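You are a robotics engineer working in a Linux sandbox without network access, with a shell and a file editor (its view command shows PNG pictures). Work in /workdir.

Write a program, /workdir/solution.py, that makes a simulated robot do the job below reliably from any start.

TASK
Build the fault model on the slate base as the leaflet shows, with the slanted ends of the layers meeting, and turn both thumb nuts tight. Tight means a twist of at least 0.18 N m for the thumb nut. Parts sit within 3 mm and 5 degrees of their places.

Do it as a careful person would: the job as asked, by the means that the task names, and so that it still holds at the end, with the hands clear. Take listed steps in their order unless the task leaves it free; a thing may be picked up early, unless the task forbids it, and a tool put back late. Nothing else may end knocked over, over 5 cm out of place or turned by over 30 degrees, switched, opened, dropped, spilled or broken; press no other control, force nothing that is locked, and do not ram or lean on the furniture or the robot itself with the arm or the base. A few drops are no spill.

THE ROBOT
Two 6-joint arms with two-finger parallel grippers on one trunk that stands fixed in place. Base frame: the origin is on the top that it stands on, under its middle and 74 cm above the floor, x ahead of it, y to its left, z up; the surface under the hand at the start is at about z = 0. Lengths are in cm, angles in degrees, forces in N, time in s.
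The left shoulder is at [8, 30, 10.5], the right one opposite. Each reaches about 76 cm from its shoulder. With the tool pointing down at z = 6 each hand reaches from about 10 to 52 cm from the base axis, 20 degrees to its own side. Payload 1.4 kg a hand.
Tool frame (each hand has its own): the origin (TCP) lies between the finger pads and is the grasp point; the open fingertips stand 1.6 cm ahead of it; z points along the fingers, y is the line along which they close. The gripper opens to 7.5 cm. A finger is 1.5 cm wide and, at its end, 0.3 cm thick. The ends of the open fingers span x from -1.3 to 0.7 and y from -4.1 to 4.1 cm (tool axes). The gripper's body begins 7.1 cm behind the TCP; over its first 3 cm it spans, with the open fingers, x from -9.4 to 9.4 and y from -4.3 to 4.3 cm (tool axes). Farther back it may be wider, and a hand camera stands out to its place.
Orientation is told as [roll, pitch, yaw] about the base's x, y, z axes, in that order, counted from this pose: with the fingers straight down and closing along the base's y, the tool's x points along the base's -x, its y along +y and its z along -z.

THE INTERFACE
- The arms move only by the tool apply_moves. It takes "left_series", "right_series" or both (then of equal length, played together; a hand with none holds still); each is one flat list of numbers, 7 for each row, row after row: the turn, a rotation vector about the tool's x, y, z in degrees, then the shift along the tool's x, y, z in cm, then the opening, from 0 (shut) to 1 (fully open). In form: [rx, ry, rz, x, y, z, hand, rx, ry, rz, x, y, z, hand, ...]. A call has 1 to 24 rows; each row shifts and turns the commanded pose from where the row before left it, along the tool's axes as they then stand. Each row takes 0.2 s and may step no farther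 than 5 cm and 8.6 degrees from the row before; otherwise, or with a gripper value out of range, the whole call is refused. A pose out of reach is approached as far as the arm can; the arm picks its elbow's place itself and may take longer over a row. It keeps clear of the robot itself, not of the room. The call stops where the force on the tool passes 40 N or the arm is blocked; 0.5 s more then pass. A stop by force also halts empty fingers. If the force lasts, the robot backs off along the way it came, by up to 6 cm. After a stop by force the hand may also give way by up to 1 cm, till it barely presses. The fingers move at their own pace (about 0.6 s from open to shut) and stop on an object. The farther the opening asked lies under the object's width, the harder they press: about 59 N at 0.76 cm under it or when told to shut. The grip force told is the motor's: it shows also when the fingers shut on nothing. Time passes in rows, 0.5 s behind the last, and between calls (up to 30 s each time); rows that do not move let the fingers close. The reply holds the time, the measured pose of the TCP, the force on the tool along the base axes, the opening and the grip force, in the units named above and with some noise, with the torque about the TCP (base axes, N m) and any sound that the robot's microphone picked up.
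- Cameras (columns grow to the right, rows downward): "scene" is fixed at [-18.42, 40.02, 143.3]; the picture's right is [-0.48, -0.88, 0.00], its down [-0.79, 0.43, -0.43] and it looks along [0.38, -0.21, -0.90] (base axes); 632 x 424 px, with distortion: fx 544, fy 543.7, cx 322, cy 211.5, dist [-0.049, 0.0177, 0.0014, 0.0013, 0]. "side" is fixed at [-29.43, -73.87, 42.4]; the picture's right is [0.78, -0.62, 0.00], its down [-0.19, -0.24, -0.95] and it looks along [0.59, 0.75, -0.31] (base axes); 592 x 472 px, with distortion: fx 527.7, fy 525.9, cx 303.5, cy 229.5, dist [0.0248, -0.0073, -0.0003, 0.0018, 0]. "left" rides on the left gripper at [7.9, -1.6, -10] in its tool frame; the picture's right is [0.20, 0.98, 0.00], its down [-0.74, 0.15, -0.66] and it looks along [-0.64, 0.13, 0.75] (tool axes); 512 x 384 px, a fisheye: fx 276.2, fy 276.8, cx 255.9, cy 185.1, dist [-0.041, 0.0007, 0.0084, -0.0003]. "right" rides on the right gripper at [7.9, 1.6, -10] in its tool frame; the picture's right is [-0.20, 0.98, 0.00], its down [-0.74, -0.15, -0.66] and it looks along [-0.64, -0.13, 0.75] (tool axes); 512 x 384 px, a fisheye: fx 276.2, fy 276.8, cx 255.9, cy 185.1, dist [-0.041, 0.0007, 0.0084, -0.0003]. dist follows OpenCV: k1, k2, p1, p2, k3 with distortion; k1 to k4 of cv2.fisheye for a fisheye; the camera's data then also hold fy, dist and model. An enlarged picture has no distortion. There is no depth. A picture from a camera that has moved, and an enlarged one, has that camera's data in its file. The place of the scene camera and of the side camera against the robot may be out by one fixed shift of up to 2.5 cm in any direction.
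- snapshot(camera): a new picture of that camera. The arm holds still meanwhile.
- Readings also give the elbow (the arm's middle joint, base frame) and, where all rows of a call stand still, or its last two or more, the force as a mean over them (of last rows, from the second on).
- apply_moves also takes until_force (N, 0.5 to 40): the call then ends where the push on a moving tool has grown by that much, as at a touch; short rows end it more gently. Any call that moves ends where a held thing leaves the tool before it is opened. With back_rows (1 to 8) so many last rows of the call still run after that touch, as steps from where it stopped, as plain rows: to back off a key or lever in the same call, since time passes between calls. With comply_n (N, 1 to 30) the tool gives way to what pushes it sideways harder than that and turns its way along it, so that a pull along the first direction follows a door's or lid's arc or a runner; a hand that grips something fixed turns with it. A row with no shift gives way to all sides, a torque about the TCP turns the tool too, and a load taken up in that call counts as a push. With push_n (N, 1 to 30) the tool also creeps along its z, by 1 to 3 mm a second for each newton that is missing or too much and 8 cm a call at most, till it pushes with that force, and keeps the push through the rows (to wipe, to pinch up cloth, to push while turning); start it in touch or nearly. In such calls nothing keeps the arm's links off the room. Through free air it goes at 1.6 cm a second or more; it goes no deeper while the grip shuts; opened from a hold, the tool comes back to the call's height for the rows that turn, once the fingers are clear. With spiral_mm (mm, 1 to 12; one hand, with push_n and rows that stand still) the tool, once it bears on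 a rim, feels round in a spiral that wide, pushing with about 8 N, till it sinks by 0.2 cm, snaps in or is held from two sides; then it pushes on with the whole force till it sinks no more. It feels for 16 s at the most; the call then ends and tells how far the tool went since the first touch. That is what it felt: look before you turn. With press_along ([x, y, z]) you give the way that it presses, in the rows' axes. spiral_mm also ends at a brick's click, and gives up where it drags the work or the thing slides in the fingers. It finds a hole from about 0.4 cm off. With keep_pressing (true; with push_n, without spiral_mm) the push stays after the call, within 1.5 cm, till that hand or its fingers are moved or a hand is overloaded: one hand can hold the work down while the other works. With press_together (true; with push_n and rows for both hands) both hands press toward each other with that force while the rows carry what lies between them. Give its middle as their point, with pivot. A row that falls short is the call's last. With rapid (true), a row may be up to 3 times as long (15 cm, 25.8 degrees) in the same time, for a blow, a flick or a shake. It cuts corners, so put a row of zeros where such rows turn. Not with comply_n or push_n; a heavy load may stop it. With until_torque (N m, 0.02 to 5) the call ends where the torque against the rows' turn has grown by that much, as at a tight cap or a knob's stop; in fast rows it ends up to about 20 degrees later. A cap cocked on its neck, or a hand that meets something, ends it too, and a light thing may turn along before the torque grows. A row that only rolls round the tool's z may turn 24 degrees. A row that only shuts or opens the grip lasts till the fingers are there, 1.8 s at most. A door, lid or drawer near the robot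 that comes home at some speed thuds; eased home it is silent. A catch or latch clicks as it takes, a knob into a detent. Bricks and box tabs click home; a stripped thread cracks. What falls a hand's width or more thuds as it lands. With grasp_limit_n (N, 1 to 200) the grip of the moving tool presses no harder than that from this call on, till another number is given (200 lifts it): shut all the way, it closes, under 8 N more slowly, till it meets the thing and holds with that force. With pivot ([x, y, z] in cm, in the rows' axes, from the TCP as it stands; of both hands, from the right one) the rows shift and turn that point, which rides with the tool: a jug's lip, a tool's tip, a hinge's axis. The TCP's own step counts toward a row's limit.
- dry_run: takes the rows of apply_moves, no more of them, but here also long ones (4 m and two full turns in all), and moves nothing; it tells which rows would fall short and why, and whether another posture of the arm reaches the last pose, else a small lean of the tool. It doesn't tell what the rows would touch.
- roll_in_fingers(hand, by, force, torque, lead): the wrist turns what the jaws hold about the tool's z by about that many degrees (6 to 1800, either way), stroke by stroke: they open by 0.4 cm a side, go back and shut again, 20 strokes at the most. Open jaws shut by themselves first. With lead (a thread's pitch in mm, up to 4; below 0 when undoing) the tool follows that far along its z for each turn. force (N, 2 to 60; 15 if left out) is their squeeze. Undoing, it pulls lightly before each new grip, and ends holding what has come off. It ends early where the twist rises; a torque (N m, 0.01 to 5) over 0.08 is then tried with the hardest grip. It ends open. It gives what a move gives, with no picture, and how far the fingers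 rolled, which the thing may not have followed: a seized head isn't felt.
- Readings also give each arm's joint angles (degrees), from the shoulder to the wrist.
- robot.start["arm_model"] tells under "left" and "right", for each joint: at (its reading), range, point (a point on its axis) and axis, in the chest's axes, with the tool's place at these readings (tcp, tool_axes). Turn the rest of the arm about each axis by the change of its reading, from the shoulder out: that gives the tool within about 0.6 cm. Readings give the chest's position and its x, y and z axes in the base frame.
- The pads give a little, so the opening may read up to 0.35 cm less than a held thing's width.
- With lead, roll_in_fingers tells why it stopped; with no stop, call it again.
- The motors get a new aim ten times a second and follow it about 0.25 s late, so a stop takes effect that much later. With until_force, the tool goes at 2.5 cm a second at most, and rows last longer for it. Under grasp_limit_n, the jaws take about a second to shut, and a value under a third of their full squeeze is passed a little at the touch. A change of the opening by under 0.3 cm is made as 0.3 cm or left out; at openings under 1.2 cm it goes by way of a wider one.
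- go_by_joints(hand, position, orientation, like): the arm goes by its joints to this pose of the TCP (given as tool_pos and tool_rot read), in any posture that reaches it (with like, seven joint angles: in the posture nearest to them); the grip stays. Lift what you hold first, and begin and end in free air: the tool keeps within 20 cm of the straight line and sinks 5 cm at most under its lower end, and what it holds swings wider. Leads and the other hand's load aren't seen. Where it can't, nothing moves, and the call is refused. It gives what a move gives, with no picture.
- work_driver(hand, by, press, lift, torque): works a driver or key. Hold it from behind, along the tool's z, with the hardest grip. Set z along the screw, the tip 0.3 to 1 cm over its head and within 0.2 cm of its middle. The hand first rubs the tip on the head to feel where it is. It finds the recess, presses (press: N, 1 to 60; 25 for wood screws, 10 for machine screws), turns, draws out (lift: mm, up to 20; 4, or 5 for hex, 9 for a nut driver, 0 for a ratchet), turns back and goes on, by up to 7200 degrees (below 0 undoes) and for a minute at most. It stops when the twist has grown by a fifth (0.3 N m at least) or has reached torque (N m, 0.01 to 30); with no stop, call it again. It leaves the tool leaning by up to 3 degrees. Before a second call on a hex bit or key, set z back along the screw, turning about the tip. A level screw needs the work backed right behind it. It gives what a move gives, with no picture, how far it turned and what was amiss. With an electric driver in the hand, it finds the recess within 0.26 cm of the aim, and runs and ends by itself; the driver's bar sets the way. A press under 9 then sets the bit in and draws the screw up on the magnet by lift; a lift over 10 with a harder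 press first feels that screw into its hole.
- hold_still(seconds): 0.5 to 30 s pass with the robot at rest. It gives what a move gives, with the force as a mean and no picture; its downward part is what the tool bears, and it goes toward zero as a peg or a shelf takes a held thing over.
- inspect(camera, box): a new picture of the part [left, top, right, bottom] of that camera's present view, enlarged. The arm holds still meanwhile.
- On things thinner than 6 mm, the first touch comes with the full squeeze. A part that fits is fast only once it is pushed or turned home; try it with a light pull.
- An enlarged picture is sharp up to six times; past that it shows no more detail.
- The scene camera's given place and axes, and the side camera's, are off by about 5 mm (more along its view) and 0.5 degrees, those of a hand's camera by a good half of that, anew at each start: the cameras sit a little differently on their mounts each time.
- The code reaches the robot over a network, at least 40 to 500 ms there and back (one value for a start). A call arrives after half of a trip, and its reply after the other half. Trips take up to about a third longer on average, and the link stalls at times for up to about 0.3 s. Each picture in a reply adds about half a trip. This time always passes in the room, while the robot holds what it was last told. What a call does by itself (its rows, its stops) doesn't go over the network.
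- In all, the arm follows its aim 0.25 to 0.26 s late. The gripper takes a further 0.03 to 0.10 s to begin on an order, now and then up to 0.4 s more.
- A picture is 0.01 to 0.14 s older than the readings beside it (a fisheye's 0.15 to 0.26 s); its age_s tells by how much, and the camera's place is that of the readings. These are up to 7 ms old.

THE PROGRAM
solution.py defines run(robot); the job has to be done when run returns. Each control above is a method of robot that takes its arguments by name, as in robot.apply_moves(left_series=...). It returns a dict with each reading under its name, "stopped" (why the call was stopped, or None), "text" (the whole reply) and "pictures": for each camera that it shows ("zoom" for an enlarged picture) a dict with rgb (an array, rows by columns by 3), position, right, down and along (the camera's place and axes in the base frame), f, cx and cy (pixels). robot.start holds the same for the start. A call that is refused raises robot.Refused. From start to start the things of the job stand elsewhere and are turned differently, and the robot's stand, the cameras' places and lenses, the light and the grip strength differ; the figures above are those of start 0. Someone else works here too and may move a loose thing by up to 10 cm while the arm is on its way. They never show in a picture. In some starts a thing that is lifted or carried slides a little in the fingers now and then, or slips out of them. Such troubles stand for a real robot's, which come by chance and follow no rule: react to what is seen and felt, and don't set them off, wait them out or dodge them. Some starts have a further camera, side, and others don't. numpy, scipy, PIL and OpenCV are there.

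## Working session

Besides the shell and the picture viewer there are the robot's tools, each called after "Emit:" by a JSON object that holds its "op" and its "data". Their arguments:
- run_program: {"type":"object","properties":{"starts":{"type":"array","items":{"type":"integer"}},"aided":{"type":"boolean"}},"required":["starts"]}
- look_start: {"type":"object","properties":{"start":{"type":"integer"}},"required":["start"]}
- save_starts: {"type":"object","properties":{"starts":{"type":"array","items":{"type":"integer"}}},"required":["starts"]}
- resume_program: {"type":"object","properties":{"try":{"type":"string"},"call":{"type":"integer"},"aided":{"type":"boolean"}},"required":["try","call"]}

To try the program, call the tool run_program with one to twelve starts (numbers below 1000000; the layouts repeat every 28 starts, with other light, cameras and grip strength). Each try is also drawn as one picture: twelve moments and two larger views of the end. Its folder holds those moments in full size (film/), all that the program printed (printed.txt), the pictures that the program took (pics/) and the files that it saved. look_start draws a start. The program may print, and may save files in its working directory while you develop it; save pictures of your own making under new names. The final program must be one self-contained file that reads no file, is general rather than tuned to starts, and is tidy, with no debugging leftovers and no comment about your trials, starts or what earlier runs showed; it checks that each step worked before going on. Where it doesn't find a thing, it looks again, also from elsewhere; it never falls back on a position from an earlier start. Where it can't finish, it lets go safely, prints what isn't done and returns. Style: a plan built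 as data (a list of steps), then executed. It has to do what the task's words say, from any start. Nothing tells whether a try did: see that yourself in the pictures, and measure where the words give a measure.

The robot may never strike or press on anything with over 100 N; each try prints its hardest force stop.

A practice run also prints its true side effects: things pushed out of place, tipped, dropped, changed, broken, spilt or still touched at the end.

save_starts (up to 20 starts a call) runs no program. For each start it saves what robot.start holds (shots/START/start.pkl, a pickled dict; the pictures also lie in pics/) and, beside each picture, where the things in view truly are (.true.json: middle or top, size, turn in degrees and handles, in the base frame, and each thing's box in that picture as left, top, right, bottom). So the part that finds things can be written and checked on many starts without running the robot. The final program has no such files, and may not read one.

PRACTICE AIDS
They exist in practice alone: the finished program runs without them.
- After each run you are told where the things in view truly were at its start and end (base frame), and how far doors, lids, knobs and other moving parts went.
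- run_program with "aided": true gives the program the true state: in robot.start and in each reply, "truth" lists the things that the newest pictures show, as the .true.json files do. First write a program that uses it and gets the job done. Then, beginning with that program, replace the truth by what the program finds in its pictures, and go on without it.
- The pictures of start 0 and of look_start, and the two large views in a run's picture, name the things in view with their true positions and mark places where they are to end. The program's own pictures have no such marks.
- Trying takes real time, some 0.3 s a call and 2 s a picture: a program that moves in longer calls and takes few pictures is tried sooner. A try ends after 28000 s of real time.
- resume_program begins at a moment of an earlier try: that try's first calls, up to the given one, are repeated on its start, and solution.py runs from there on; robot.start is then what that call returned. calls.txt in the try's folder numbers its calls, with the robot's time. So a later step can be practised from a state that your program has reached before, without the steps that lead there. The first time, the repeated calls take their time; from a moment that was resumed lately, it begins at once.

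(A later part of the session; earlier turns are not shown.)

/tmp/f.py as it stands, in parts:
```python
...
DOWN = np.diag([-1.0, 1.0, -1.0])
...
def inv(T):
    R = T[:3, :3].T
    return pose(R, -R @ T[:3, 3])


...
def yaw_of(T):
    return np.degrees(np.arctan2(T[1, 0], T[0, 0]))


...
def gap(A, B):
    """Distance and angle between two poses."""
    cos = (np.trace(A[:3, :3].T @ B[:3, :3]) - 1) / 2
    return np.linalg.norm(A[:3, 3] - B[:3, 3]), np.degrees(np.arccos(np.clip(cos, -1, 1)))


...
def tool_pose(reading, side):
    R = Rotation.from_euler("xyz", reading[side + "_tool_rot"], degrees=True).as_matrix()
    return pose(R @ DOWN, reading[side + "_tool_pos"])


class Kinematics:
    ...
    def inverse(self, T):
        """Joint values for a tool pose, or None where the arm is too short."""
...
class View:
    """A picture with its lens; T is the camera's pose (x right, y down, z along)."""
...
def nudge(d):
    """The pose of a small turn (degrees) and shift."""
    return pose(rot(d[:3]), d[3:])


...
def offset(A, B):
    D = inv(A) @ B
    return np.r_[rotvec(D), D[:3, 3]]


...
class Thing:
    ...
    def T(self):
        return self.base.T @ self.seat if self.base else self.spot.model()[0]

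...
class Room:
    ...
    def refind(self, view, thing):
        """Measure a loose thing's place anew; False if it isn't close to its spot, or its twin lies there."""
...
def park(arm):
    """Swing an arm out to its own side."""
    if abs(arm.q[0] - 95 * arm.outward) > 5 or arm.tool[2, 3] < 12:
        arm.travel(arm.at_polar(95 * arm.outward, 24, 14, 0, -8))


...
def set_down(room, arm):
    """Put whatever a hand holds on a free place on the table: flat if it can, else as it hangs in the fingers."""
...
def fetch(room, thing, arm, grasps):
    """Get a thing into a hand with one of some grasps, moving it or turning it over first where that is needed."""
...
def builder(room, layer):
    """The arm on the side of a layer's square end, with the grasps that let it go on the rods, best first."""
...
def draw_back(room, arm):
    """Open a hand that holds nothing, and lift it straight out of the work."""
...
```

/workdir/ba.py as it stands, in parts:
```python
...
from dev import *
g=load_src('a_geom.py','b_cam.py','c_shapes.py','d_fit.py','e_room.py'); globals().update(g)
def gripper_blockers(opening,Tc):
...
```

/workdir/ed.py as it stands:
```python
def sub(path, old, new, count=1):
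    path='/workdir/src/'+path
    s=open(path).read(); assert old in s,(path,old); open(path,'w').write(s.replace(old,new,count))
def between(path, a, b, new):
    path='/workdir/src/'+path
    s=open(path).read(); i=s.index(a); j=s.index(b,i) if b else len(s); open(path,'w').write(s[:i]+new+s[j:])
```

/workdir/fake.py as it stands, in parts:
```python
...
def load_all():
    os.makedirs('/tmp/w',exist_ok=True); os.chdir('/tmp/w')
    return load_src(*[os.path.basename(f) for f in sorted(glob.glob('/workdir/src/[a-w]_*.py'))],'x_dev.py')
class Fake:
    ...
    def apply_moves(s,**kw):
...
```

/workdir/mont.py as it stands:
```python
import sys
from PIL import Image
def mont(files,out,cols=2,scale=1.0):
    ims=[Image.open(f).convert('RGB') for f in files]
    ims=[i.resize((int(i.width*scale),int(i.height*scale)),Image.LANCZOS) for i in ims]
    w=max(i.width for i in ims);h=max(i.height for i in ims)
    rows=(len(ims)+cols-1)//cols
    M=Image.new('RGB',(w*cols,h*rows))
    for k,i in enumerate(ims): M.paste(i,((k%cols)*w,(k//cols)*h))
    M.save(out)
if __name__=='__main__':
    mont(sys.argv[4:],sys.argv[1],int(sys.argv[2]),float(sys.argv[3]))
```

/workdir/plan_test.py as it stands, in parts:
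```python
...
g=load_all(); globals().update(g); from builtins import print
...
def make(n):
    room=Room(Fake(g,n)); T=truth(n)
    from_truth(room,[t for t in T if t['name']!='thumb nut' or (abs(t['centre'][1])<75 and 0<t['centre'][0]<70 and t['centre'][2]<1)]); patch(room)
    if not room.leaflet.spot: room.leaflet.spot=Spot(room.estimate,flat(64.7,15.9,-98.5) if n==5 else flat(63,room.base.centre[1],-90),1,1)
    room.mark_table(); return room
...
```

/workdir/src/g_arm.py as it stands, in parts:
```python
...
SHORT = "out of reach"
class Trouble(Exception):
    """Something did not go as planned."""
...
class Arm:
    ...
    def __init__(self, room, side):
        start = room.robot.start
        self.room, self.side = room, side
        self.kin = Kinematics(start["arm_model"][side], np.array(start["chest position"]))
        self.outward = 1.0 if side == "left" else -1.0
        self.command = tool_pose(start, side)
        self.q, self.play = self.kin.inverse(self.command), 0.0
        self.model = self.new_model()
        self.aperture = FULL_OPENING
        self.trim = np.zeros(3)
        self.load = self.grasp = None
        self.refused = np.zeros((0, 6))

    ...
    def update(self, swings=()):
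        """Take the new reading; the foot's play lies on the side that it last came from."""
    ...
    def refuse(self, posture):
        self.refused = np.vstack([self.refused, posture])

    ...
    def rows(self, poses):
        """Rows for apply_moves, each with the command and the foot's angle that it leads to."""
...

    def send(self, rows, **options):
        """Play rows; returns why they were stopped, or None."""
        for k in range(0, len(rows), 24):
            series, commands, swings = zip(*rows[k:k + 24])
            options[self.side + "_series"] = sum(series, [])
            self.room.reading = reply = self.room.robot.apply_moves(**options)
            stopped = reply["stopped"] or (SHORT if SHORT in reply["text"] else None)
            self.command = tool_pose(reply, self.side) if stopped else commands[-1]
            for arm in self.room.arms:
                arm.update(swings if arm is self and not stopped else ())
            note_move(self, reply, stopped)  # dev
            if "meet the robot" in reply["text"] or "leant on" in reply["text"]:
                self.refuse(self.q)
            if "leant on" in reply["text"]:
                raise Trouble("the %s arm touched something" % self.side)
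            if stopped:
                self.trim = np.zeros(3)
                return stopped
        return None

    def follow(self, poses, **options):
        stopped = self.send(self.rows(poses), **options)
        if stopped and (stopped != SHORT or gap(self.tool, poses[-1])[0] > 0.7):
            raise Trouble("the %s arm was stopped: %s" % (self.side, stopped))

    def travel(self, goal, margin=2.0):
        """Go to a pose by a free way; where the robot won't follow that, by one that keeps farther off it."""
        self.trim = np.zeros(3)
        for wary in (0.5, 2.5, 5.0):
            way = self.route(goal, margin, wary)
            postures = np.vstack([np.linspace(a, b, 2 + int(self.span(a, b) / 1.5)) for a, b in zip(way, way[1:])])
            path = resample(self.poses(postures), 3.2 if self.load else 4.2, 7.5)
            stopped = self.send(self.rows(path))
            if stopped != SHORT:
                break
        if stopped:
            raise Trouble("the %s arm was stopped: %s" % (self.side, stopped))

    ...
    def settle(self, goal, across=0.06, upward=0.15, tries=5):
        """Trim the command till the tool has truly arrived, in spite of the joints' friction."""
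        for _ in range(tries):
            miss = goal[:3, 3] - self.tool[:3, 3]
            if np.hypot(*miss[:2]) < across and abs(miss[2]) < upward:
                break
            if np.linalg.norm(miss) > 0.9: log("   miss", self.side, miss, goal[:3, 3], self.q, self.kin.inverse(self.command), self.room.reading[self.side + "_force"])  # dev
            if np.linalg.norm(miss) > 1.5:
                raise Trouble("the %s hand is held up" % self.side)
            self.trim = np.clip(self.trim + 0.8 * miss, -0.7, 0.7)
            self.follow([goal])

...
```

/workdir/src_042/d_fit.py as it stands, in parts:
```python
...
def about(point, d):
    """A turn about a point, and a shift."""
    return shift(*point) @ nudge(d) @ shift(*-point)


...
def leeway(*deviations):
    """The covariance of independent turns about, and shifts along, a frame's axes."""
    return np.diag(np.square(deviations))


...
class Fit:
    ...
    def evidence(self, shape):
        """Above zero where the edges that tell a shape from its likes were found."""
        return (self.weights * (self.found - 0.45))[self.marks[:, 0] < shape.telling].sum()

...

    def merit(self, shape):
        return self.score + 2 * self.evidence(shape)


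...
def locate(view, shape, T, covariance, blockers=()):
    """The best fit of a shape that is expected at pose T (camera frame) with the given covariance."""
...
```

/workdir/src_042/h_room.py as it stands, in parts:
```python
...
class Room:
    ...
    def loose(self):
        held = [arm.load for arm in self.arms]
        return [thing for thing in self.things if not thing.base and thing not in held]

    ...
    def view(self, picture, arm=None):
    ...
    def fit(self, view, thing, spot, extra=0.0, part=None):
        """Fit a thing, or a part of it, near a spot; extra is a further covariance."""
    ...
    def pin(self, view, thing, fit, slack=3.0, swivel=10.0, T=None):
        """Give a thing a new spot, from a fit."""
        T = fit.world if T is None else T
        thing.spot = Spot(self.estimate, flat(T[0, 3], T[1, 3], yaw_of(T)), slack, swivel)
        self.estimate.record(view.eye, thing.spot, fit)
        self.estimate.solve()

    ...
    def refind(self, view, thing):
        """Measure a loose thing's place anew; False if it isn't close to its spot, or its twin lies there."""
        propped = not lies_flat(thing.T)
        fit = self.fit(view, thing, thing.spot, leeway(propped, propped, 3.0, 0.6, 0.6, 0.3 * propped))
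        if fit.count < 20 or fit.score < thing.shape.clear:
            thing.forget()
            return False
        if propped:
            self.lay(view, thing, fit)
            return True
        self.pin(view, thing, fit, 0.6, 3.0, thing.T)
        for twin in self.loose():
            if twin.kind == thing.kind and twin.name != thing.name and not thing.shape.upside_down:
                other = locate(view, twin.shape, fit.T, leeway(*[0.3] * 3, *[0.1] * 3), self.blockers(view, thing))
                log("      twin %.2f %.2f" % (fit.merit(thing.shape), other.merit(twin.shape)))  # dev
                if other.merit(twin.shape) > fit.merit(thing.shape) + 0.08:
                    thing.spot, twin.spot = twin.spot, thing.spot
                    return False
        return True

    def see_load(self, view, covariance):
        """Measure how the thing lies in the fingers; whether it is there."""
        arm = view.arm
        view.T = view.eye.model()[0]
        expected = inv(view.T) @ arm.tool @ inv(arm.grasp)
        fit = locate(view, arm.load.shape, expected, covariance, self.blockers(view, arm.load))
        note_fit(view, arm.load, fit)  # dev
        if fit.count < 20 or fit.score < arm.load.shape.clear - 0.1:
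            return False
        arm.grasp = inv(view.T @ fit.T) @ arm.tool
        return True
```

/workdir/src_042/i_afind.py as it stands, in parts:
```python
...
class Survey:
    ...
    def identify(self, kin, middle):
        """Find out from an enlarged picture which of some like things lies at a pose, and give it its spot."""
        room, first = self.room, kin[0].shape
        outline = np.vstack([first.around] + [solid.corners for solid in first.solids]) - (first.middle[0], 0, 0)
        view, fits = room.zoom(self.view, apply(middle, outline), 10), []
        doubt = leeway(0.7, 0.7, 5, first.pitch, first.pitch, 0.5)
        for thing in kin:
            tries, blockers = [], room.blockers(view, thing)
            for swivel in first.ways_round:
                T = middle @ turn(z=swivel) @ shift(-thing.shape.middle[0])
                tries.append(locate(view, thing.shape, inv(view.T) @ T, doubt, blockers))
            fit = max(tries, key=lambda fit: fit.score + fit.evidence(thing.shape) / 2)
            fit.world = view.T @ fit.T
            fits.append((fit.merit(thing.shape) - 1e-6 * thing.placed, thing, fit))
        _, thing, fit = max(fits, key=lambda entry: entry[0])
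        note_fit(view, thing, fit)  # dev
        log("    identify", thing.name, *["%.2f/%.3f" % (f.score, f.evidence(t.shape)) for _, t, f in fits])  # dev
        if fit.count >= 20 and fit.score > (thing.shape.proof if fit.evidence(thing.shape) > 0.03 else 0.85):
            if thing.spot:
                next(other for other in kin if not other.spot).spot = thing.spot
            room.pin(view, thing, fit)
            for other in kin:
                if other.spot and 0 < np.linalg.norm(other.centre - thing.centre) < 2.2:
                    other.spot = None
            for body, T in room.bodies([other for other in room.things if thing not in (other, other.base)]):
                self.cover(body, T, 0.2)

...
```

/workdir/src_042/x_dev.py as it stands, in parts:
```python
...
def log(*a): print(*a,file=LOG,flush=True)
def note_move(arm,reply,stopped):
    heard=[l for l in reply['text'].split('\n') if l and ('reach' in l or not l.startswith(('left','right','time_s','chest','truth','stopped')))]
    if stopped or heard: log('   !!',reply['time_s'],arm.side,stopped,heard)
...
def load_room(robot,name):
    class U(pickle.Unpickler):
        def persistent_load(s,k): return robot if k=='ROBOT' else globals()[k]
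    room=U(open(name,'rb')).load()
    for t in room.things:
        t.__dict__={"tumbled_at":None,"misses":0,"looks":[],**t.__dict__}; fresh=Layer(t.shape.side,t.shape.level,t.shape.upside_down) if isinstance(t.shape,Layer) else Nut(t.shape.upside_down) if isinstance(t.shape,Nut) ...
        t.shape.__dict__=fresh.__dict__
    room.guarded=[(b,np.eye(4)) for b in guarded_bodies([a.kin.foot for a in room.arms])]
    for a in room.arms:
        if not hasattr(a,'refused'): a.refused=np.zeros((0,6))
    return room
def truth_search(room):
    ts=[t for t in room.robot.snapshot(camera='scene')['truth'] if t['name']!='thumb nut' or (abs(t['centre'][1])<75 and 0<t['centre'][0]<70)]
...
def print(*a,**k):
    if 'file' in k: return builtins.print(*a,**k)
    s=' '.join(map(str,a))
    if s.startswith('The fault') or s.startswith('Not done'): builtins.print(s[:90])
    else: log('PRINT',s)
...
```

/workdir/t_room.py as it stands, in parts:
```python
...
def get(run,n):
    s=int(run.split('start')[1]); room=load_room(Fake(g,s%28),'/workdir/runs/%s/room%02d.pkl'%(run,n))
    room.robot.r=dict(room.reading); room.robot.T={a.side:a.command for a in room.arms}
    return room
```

```bash
cd /workdir && python3 - <<'E'
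from ed import *
between('g_arm.py',"    def send(self","    def follow(",'''    def heed(self, reply, command, swings=()):
        """Take in the reply to a move toward a command; returns why it was stopped, or None."""
        stopped = reply["stopped"] or (SHORT if SHORT in reply["text"] else None)
        self.room.reading, self.command = reply, command
        if stopped:
            self.command, self.trim = tool_pose(reply, self.side), np.zeros(3)
        for arm in self.room.arms:
            arm.update(swings if arm is self and not stopped else ())
            arm.adrift |= bool(stopped)
        note_move(self, reply, stopped)  # dev
        if "meet the robot" in reply["text"] or "leant on" in reply["text"]:
            self.refuse(self.q)
        if "leant on" in reply["text"]:
            raise Trouble("the %s arm touched something" % self.side)
        return stopped

    def send(self, rows, **options):
        """Play rows; returns why they were stopped, or None."""
        for k in range(0, len(rows), 24):
            series, commands, swings = zip(*rows[k:k + 24])
            options[self.side + "_series"] = sum(series, [])
            stopped = self.heed(self.room.robot.apply_moves(**options), commands[-1], swings)
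            if stopped:
                return stopped
        return None

    def anchor(self):
        """Name the commanded pose outright. Rows count from it, and after a stop it is only roughly known."""
        robot = self.room.robot
        angles = Rotation.from_matrix(self.command[:3, :3] @ DOWN).as_euler("xyz", degrees=True)
        try:
            reply = robot.go_by_joints(hand=self.side, position=self.command[:3, 3].tolist(),
                                       orientation=angles.tolist(), like=self.room.reading[self.side + "_joint angles"])
        except robot.Refused:
            log("   anchor refused", traceback.format_exc()[-200:])  # dev
            return
        log("   anchor", self.side, round(reply["time_s"] - self.room.reading["time_s"], 1), offset(tool_pose(self.room.reading, self.side), tool_pose(reply, self.side)))  # dev
        self.adrift = False
        if self.heed(reply, self.command):
            raise Trouble("the %s arm was stopped" % self.side)

''')
sub('g_arm.py','''        for wary in (0.5, 2.5, 5.0):
            way =''','''        for wary in (0.5, 2.5, 5.0):
            if self.adrift:
                self.anchor()
            way =''')
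sub('g_arm.py',"        self.command = tool_pose(start, side)\n","        self.command, self.adrift = tool_pose(start, side), True\n")
sub('g_arm.py','''            if np.linalg.norm(miss) > 1.5:
''','''            if np.linalg.norm(miss) > 1.5:
                self.adrift = True
''')
sub('x_dev.py',"        if not hasattr(a,'refused'): a.refused=np.zeros((0,6))\n","        if not hasattr(a,'refused'): a.refused=np.zeros((0,6))\n        a.adrift=True\n")
E
grep -n "def \|class " fake.py; awk '/== put the left red layer on its rods 0/,/== put the left black/' runs/043_start197/log.txt | grep -v "^saved\|^PRINT\|feel\|lag\|base local" | grep "red\|twin\|TROUBLE\|bring" | cut -c1-170 | head -60
```

```text
3:def load_all():
6:class Fake:
7:    def __init__(s,g,n):
10:    def apply_moves(s,**kw):
20:    def hold_still(s,**kw): return s.r
21:    def dry_run(s,**kw):
== put the left red layer on its rods 0 269.6 real 369
  bring left red layer right final 4.0 8.0 [ 19.9  -54.88   0.8 ] -69 -> [ 24.26 -14.53] 61
      fit 42 right left red layer 0.72 139
      twin 0.59 1.00
      fit 42 right right red layer 0.86 130
TROUBLE 281.4 the left red layer is not as it seemed
== put the left red layer on its rods 1 283.6 real 385
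  bring left red layer right final 4.0 8.0 [ 21.74 -27.63   0.8 ] -164 -> [ 23.72 -23.54] 121
      fit 43 right left red layer 0.78 73
      twin 0.73 0.89
      fit 43 right right red layer 0.82 59
TROUBLE 296.0 the left red layer is not as it seemed
== put the left red layer on its rods 2 298.4 real 403
  bring left red layer right final 4.0 8.0 [ 20.14 -54.9    0.8 ] -69 -> [ 24.26 -14.53] 61
      fit 44 right left red layer 0.72 138
      twin 0.58 1.01
      fit 44 right right red layer 0.86 128
TROUBLE 312.0 the left red layer is not as it seemed
== put the left red layer on its rods 3 314.3 real 421
  bring left red layer right final 2.0 8.0 [ 20.18 -28.04   0.8 ] -164 -> [ 23.72 -23.54] 121
      fit 45 right left red layer 0.8 83
      twin 0.97 0.63
      fit 46 right left red layer 0.82 101
      fit 48 left left red layer 0.66 135
    candidate red layer 0.85 [ 23.2 -23.2] -60
      fit 49 left left red layer 0.94 246
    identify left red layer 0.94/0.114 0.73/-0.069
TROUBLE 368.6 the left red layer is not as it seemed
== put the left red layer on its rods 4 373.5 real 494
  bring left red layer right final 4.0 8.0 [ 23.5  -23.15   0.8 ] -58 -> [ 24.17 -23.49] 72
      fit 50 right left red layer 0.92 140
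      twin 1.08 0.69
      fit 51 right left red layer 0.92 153
      fit 53 left left red layer 0.94 133
      twin 1.04 0.82
      fit 54 left left red layer 0.92 131
      fit 55 left left red layer 0.91 124
      fit 56 left left red layer 0.94 87
```

```bash
cd /workdir && python3 mont.py /tmp/b.png 3 0.45 runs/043_start197/fit_0{43,45,46}.jpg; grep -n "red layer" runs/043_start197/log.txt | head -12 | cut -c1-150
```

```text
11:    candidate red layer 0.92 [ 22.4 -57.6] -70
12:      fit 4 scene left red layer 0.94 59
13:    identify left red layer 0.94/0.000 0.94/0.000
14:    candidate red layer 0.47 [ 24.8 -28.8] 10
15:      fit 5 scene right red layer 0.89 39
16:    identify right red layer 0.34/0.000 0.89/0.299
56:      fit 17 left right red layer 0.5 83
59:      fit 18 left right red layer 0.46 72
62:      fit 19 left right red layer 0.57 33
76:      fit 23 left right red layer 0.43 57
81:      fit 24 right left red layer 0.79 61
83:      fit 24 right right red layer 0.94 14
```

View /tmp/b.png

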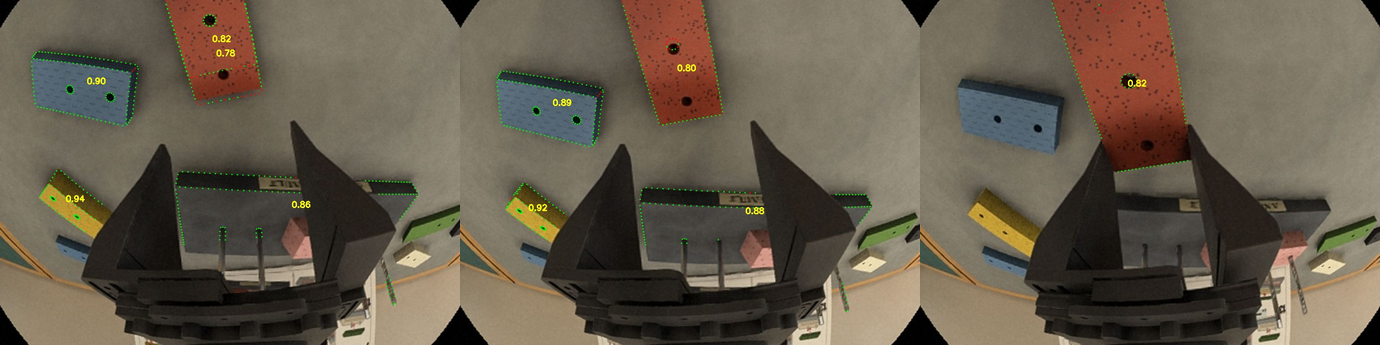

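```bash
cd /workdir && python3 - <<'E'
from ed import *
between('h_room.py','''        self.pin(view, thing, fit, 0.6, 3.0, thing.T)
''',"    def see_load(",'''        self.pin(view, thing, fit, 0.6, 3.0, thing.T)
        return thing in self.nuts or thing.shape.upside_down or not self.mistaken(view, thing, fit)

    def mistaken(self, view, layer, fit):
        """Whether a picture shows a layer the other way round, or its twin; the spots are then put right."""
        shape, blockers = layer.shape, self.blockers(view, layer)
        turned = fit.T @ about(shape.middle, (0, 0, 180, 0, 0, 0))
        other = locate(view, shape, turned, leeway(0.3, 0.3, 0.3, 1.0, 0.1, 0.1), blockers)
        log("      round %.2f %.2f" % (fit.rightness(shape), other.rightness(shape)))  # dev
        if other.count >= 20 and other.rightness(shape) > fit.rightness(shape) + 0.02:
            self.pin(view, layer, other, T=view.T @ other.T)
            return True
        for twin in self.loose():
            if twin.kind == layer.kind and twin is not layer and twin.tumbled_at is None:
                other = locate(view, twin.shape, fit.T, leeway(0.3, 0.3, 0.3, 0.1, 0.1, 0.1), blockers)
                log("      twin %.2f %.2f" % (fit.merit(shape), other.merit(twin.shape)))  # dev
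                if other.merit(twin.shape) > fit.merit(shape) + 0.08:
                    layer.spot, twin.spot = twin.spot, layer.spot
                    return True
        return False

''')
sub('h_room.py','''False if it isn't close to its spot, or its twin lies there."""''','''False if it doesn't lie there as was thought."""''')
sub('d_fit.py','''    def merit(self, shape):
''','''    def rightness(self, shape):
        """Tells which way round a shape lies."""
        return self.score + self.evidence(shape) / 2

    def merit(self, shape):
        """Tells a shape from its twin."""
''')
sub('i_afind.py',"key=lambda fit: fit.score + fit.evidence(thing.shape) / 2)","key=lambda fit: fit.rightness(thing.shape))")
E
cat t_room.py | head -30; cat fake.py; grep -n "saved" runs/043_start197/log.txt | sed -n 7,11p; ls runs/043_start197/pics | grep png | sort -n | awk -F_ '$1>150 && $1<240' | tr '\n' ' ' | sed 's/.png//g'; grep -n "snapshot\|inspect" runs/043_start197/calls.txt | awk '$2>279 && $2<330' | tr '\n' ' '
```

```text
import sys,time,collections; sys.path.insert(0,'/workdir')
from fake import *
g=load_all(); globals().update(g); from builtins import print
def get(run,n):
    s=int(run.split('start')[1]); room=load_room(Fake(g,s%28),'/workdir/runs/%s/room%02d.pkl'%(run,n))
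    room.robot.r=dict(room.reading); room.robot.T={a.side:a.command for a in room.arms}
    return room
"""A kinematic stand-in for the robot, for checking planning offline (no pictures)."""
from dev import *
def load_all():
    os.makedirs('/tmp/w',exist_ok=True); os.chdir('/tmp/w')
    return load_src(*[os.path.basename(f) for f in sorted(glob.glob('/workdir/src/[a-w]_*.py'))],'x_dev.py')
class Fake:
    def __init__(s,g,n):
        s.g=g; s.start=pickle.load(open(f'/workdir/shots/{n}/start.pkl','rb')); s.r=dict(s.start); s.rows=0
        s.T={k:g['tool_pose'](s.start,k) for k in('left','right')}
    def apply_moves(s,**kw):
        g=s.g
        for side in s.T:
            if side+'_series' in kw:
                for row in np.reshape(kw[side+'_series'],(-1,7)):
                    assert np.linalg.norm(row[:3])<=8.6 and np.linalg.norm(row[3:6])<=5
                    s.T[side]=s.T[side]@g['nudge'](row[:6]); s.rows+=1
                s.r=dict(s.r); s.r[side+'_tool_pos']=s.T[side][:3,3]; s.r[side+'_opening']=max(row[6]*7.5,s.r.get('stop_at',0))
                s.r[side+'_tool_rot']=g['Rotation'].from_matrix(s.T[side][:3,:3]@g['DOWN']).as_euler('xyz',degrees=True)
        s.r['text']=''; return s.r
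    def hold_still(s,**kw): return s.r
    def dry_run(s,**kw):
        g=s.g; s.dry=getattr(s,'dry',0)+1
        (k,v),=kw.items(); T=s.T[k[:-7]]
        for row in np.reshape(v,(-1,7)): T=T@g['nudge'](row[:6])
        d=g['clearance'](g['moved'](T,g['hand_balls'](7.5)),[(b,np.eye(4)) for b in g['guarded_bodies']([(6,30,0),(6,-30,0)])]).min()
        return {'text':'no clear posture' if d<0 else 'ok'}
158:saved room07.pkl t 269.6
167:saved room08.pkl t 283.6
179:saved room09.pkl t 298.4
189:saved room10.pkl t 314.3
213:saved room11.pkl t 373.5
152_left 175_left 178_left 180_scene 185_right 190_scene 191_scene 194_right 200_scene 201_scene 204_right 208_scene 209_scene 218_right 229_right 232_right 233_scene 155:155 281.8 s snapshot 159:159 288.1 s snapshot 160:160 288.8 s snapshot 163:163 296.4 s snapshot 168:168 307.3 s snapshot 169:169 308.0 s snapshot 172:172 312.4 s snapshot 176:176 318.6 s snapshot 177:177 319.3 s snapshot 186:186 329.4 s snapshot 
```

```bash
cd /workdir && cat >> fake.py <<'E'
    Refused=KeyError
    def go_by_joints(s,**kw): s.r=dict(s.r); s.r['text']=''; s.r['stopped']=None; return s.r
E
cat > /tmp/t1.py <<'E'
exec(open('/workdir/t_room.py').read())
import json
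from PIL import Image
g['log']=print; g['note_fit']=lambda *a:None
def pic(run,name):
    j=json.load(open('/workdir/runs/%s/pics/%s.json'%(run,name))); j['rgb']=np.array(Image.open('/workdir/runs/%s/pics/%s.png'%(run,name)).convert('RGB')); return j
for cp,name in ((8,'194_right'),(10,'218_right'),(9,'204_right')):
    room=get('043_start197',cp); arm=room.arms[1]; st=room.robot.start
    M=inv(tool_pose(st,'right'))@View(st['pictures']['right']).T
    p=pic('043_start197',name); arm.q=arm.kin.inverse(View(p).T@inv(M))
    for k in range(3):
        v=room.view(p,arm); l=min((l for l in room.layers if l.kind=='red layer'),key=lambda l:gap(l.T,arm.tool)[0])
        print(l.name,room.refind(v,l),[(t.name,t.centre,round(yaw_of(t.T))) for t in room.layers if t.kind=='red layer' and t.spot])
E
python3 /tmp/t1.py; sed -n 1,60p plan_test.py
```

```text
      round 0.77 0.93
left red layer False [('left red layer', array([ 19.11, -28.33,   0.8 ]), 16), ('right red layer', array([ 20.64, -56.23,   0.8 ]), -69)]
      round 0.93 0.78
      twin 0.93 0.93
left red layer True [('left red layer', array([ 19.11, -28.33,   0.8 ]), 16), ('right red layer', array([ 20.64, -56.22,   0.8 ]), -69)]
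      round 0.93 0.78
      twin 0.93 0.93
left red layer True [('left red layer', array([ 19.1 , -28.33,   0.8 ]), 16), ('right red layer', array([ 20.64, -56.22,   0.8 ]), -69)]
      round 0.85 0.93
left red layer False [('left red layer', array([ 19.19, -28.31,   0.8 ]), 16), ('right red layer', array([ 20.69, -56.23,   0.8 ]), -69)]
      round 0.93 0.85
      twin 0.93 0.92
left red layer True [('left red layer', array([ 19.19, -28.31,   0.8 ]), 16), ('right red layer', array([ 20.69, -56.23,   0.8 ]), -69)]
      round 0.93 0.85
      twin 0.93 0.92
left red layer True [('left red layer', array([ 19.19, -28.31,   0.8 ]), 16), ('right red layer', array([ 20.69, -56.23,   0.8 ]), -69)]
      round 0.68 0.63
      twin 0.58 1.01
left red layer False [('left red layer', array([ 20.18, -28.04,   0.8 ]), -164), ('right red layer', array([ 20.63, -56.23,   0.8 ]), -69)]
      round 0.90 0.67
      twin 1.01 0.58
right red layer True [('left red layer', array([ 20.18, -28.03,   0.8 ]), -164), ('right red layer', array([ 20.65, -56.3 ,   0.8 ]), -69)]
      round 0.90 0.67
      twin 1.01 0.58
right red layer True [('left red layer', array([ 20.18, -28.03,   0.8 ]), -164), ('right red layer', array([ 20.65, -56.29,   0.8 ]), -69)]
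import sys,time; sys.path.insert(0,'/workdir')
from fake import *
g=load_all(); globals().update(g); from builtins import print
def patch(room):
    room.snapshot=lambda arm=None:None
    room.refind=lambda *a:True; room.learn_from=lambda *a:None; room.see_load=lambda *a:True
    g['aim_at_rods']=lambda room,arm:room.base.T
    g['check_seat']=lambda *a:None; g['glance']=lambda *a:None
    op=g['_pick']=g.get('_pick',g['pick'])
    def pk(room,arm,thing,*a):
        room.robot.r['stop_at']=thing.shape.width; room.picks+=1; return op(room,arm,thing,*a)
    g['pick']=pk; room.picks=0
class Done(Exception): pass
def done(*a): raise Done()
def make(n):
    room=Room(Fake(g,n)); T=truth(n)
    from_truth(room,[t for t in T if t['name']!='thumb nut' or (abs(t['centre'][1])<75 and 0<t['centre'][0]<70 and t['centre'][2]<1)]); patch(room)
    if not room.leaflet.spot: room.leaflet.spot=Spot(room.estimate,flat(64.7,15.9,-98.5) if n==5 else flat(63,room.base.centre[1],-90),1,1)
    room.mark_table(); return room
if __name__=='__main__':
  for n in [int(a) for a in sys.argv[1:]] or range(28):
    room=make(n); t0=time.time()
    for arm in room.arms: draw_back(room,arm)
    for arm in room.arms: park(arm)
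    log('=== start',n); msg=[]
    for l in room.layers:
        if not l.spot: l.base,l.seat=room.base,l.shape.seat; msg.append('missing'); continue
        try: build_layer(room,l)
        except Exception as e:
            msg.append(str(e)+(str(l.centre) if l.spot else '')); log(traceback.format_exc()); l.spot=None; l.base,l.seat=room.base,l.shape.seat
            for a in room.arms: a.load=None
    g['see_nut_in_hand']=done
    for side in (-1,1):
        if not any(nut.spot for nut in room.nuts): msg.append('no nut'); continue
        try: set_nut_on(room,side)
        except Done:
            for a in room.arms:
                if a.load: a.load.base,a.load.seat=room.base,shift(side*INNER_ROD,0,MODEL_TOP); a.load=None
        except Exception as e: msg.append('NUT '+str(e)); log(traceback.format_exc()); break
    print(n,room.picks,round(time.time()-t0,1),room.robot.rows,msg,flush=True)
```

```bash
cd /workdir && cat > /tmp/t2.py <<'E'
__name__='x'; exec(open('/workdir/plan_test.py').read())
for n in (3,9):
  for d in ((0,0,0,0,0,0.3),(2,0,0,0,0,0.6),(0,45,0,0,0,0),(0,-45,0,0,0,0),(0,0,0,0,0,1.6)):
    room=make(n)
    for arm in room.arms: draw_back(room,arm)
    l=room.layers[2]; arm,grasps=builder(room,l); fetch(room,l,arm,grasps); park(arm)
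    arm.grasp=inv(nudge(np.array(d,float)))@arm.grasp; t0=time.time()
    set_down(room,arm); print(n,d,l.spot and l.centre,l.tumbled_at,round(time.time()-t0,1))
E
python3 /tmp/t2.py; python3 final.py /tmp/f.py; ./build.sh x_dev.py; python3 -c "import solution"
```

```text
3 (0, 0, 0, 0, 0, 0.3) [ 30.   -30.     0.65] None 0.7
3 (2, 0, 0, 0, 0, 0.6) [ 30.   -30.     0.65] None 0.4
3 (0, 45, 0, 0, 0, 0) [ 21.   -27.     0.65] None 0.5
3 (0, -45, 0, 0, 0, 0) None [ 18.   -27.     0.65] 1.0
3 (0, 0, 0, 0, 0, 1.6) None [ 18.   -27.     0.65] 1.0
9 (0, 0, 0, 0, 0, 0.3) [27.   33.    0.65] None 0.4
9 (2, 0, 0, 0, 0, 0.6) [27.   33.    0.65] None 0.5
9 (0, 45, 0, 0, 0, 0) [27.   36.    0.65] None 0.4
9 (0, -45, 0, 0, 0, 0) None [27.   33.    0.65] 0.8
9 (0, 0, 0, 0, 0, 1.6) None [27.   33.    0.65] 1.3
undefined set() 
unused {None, '_'} 
long [] 2702
```

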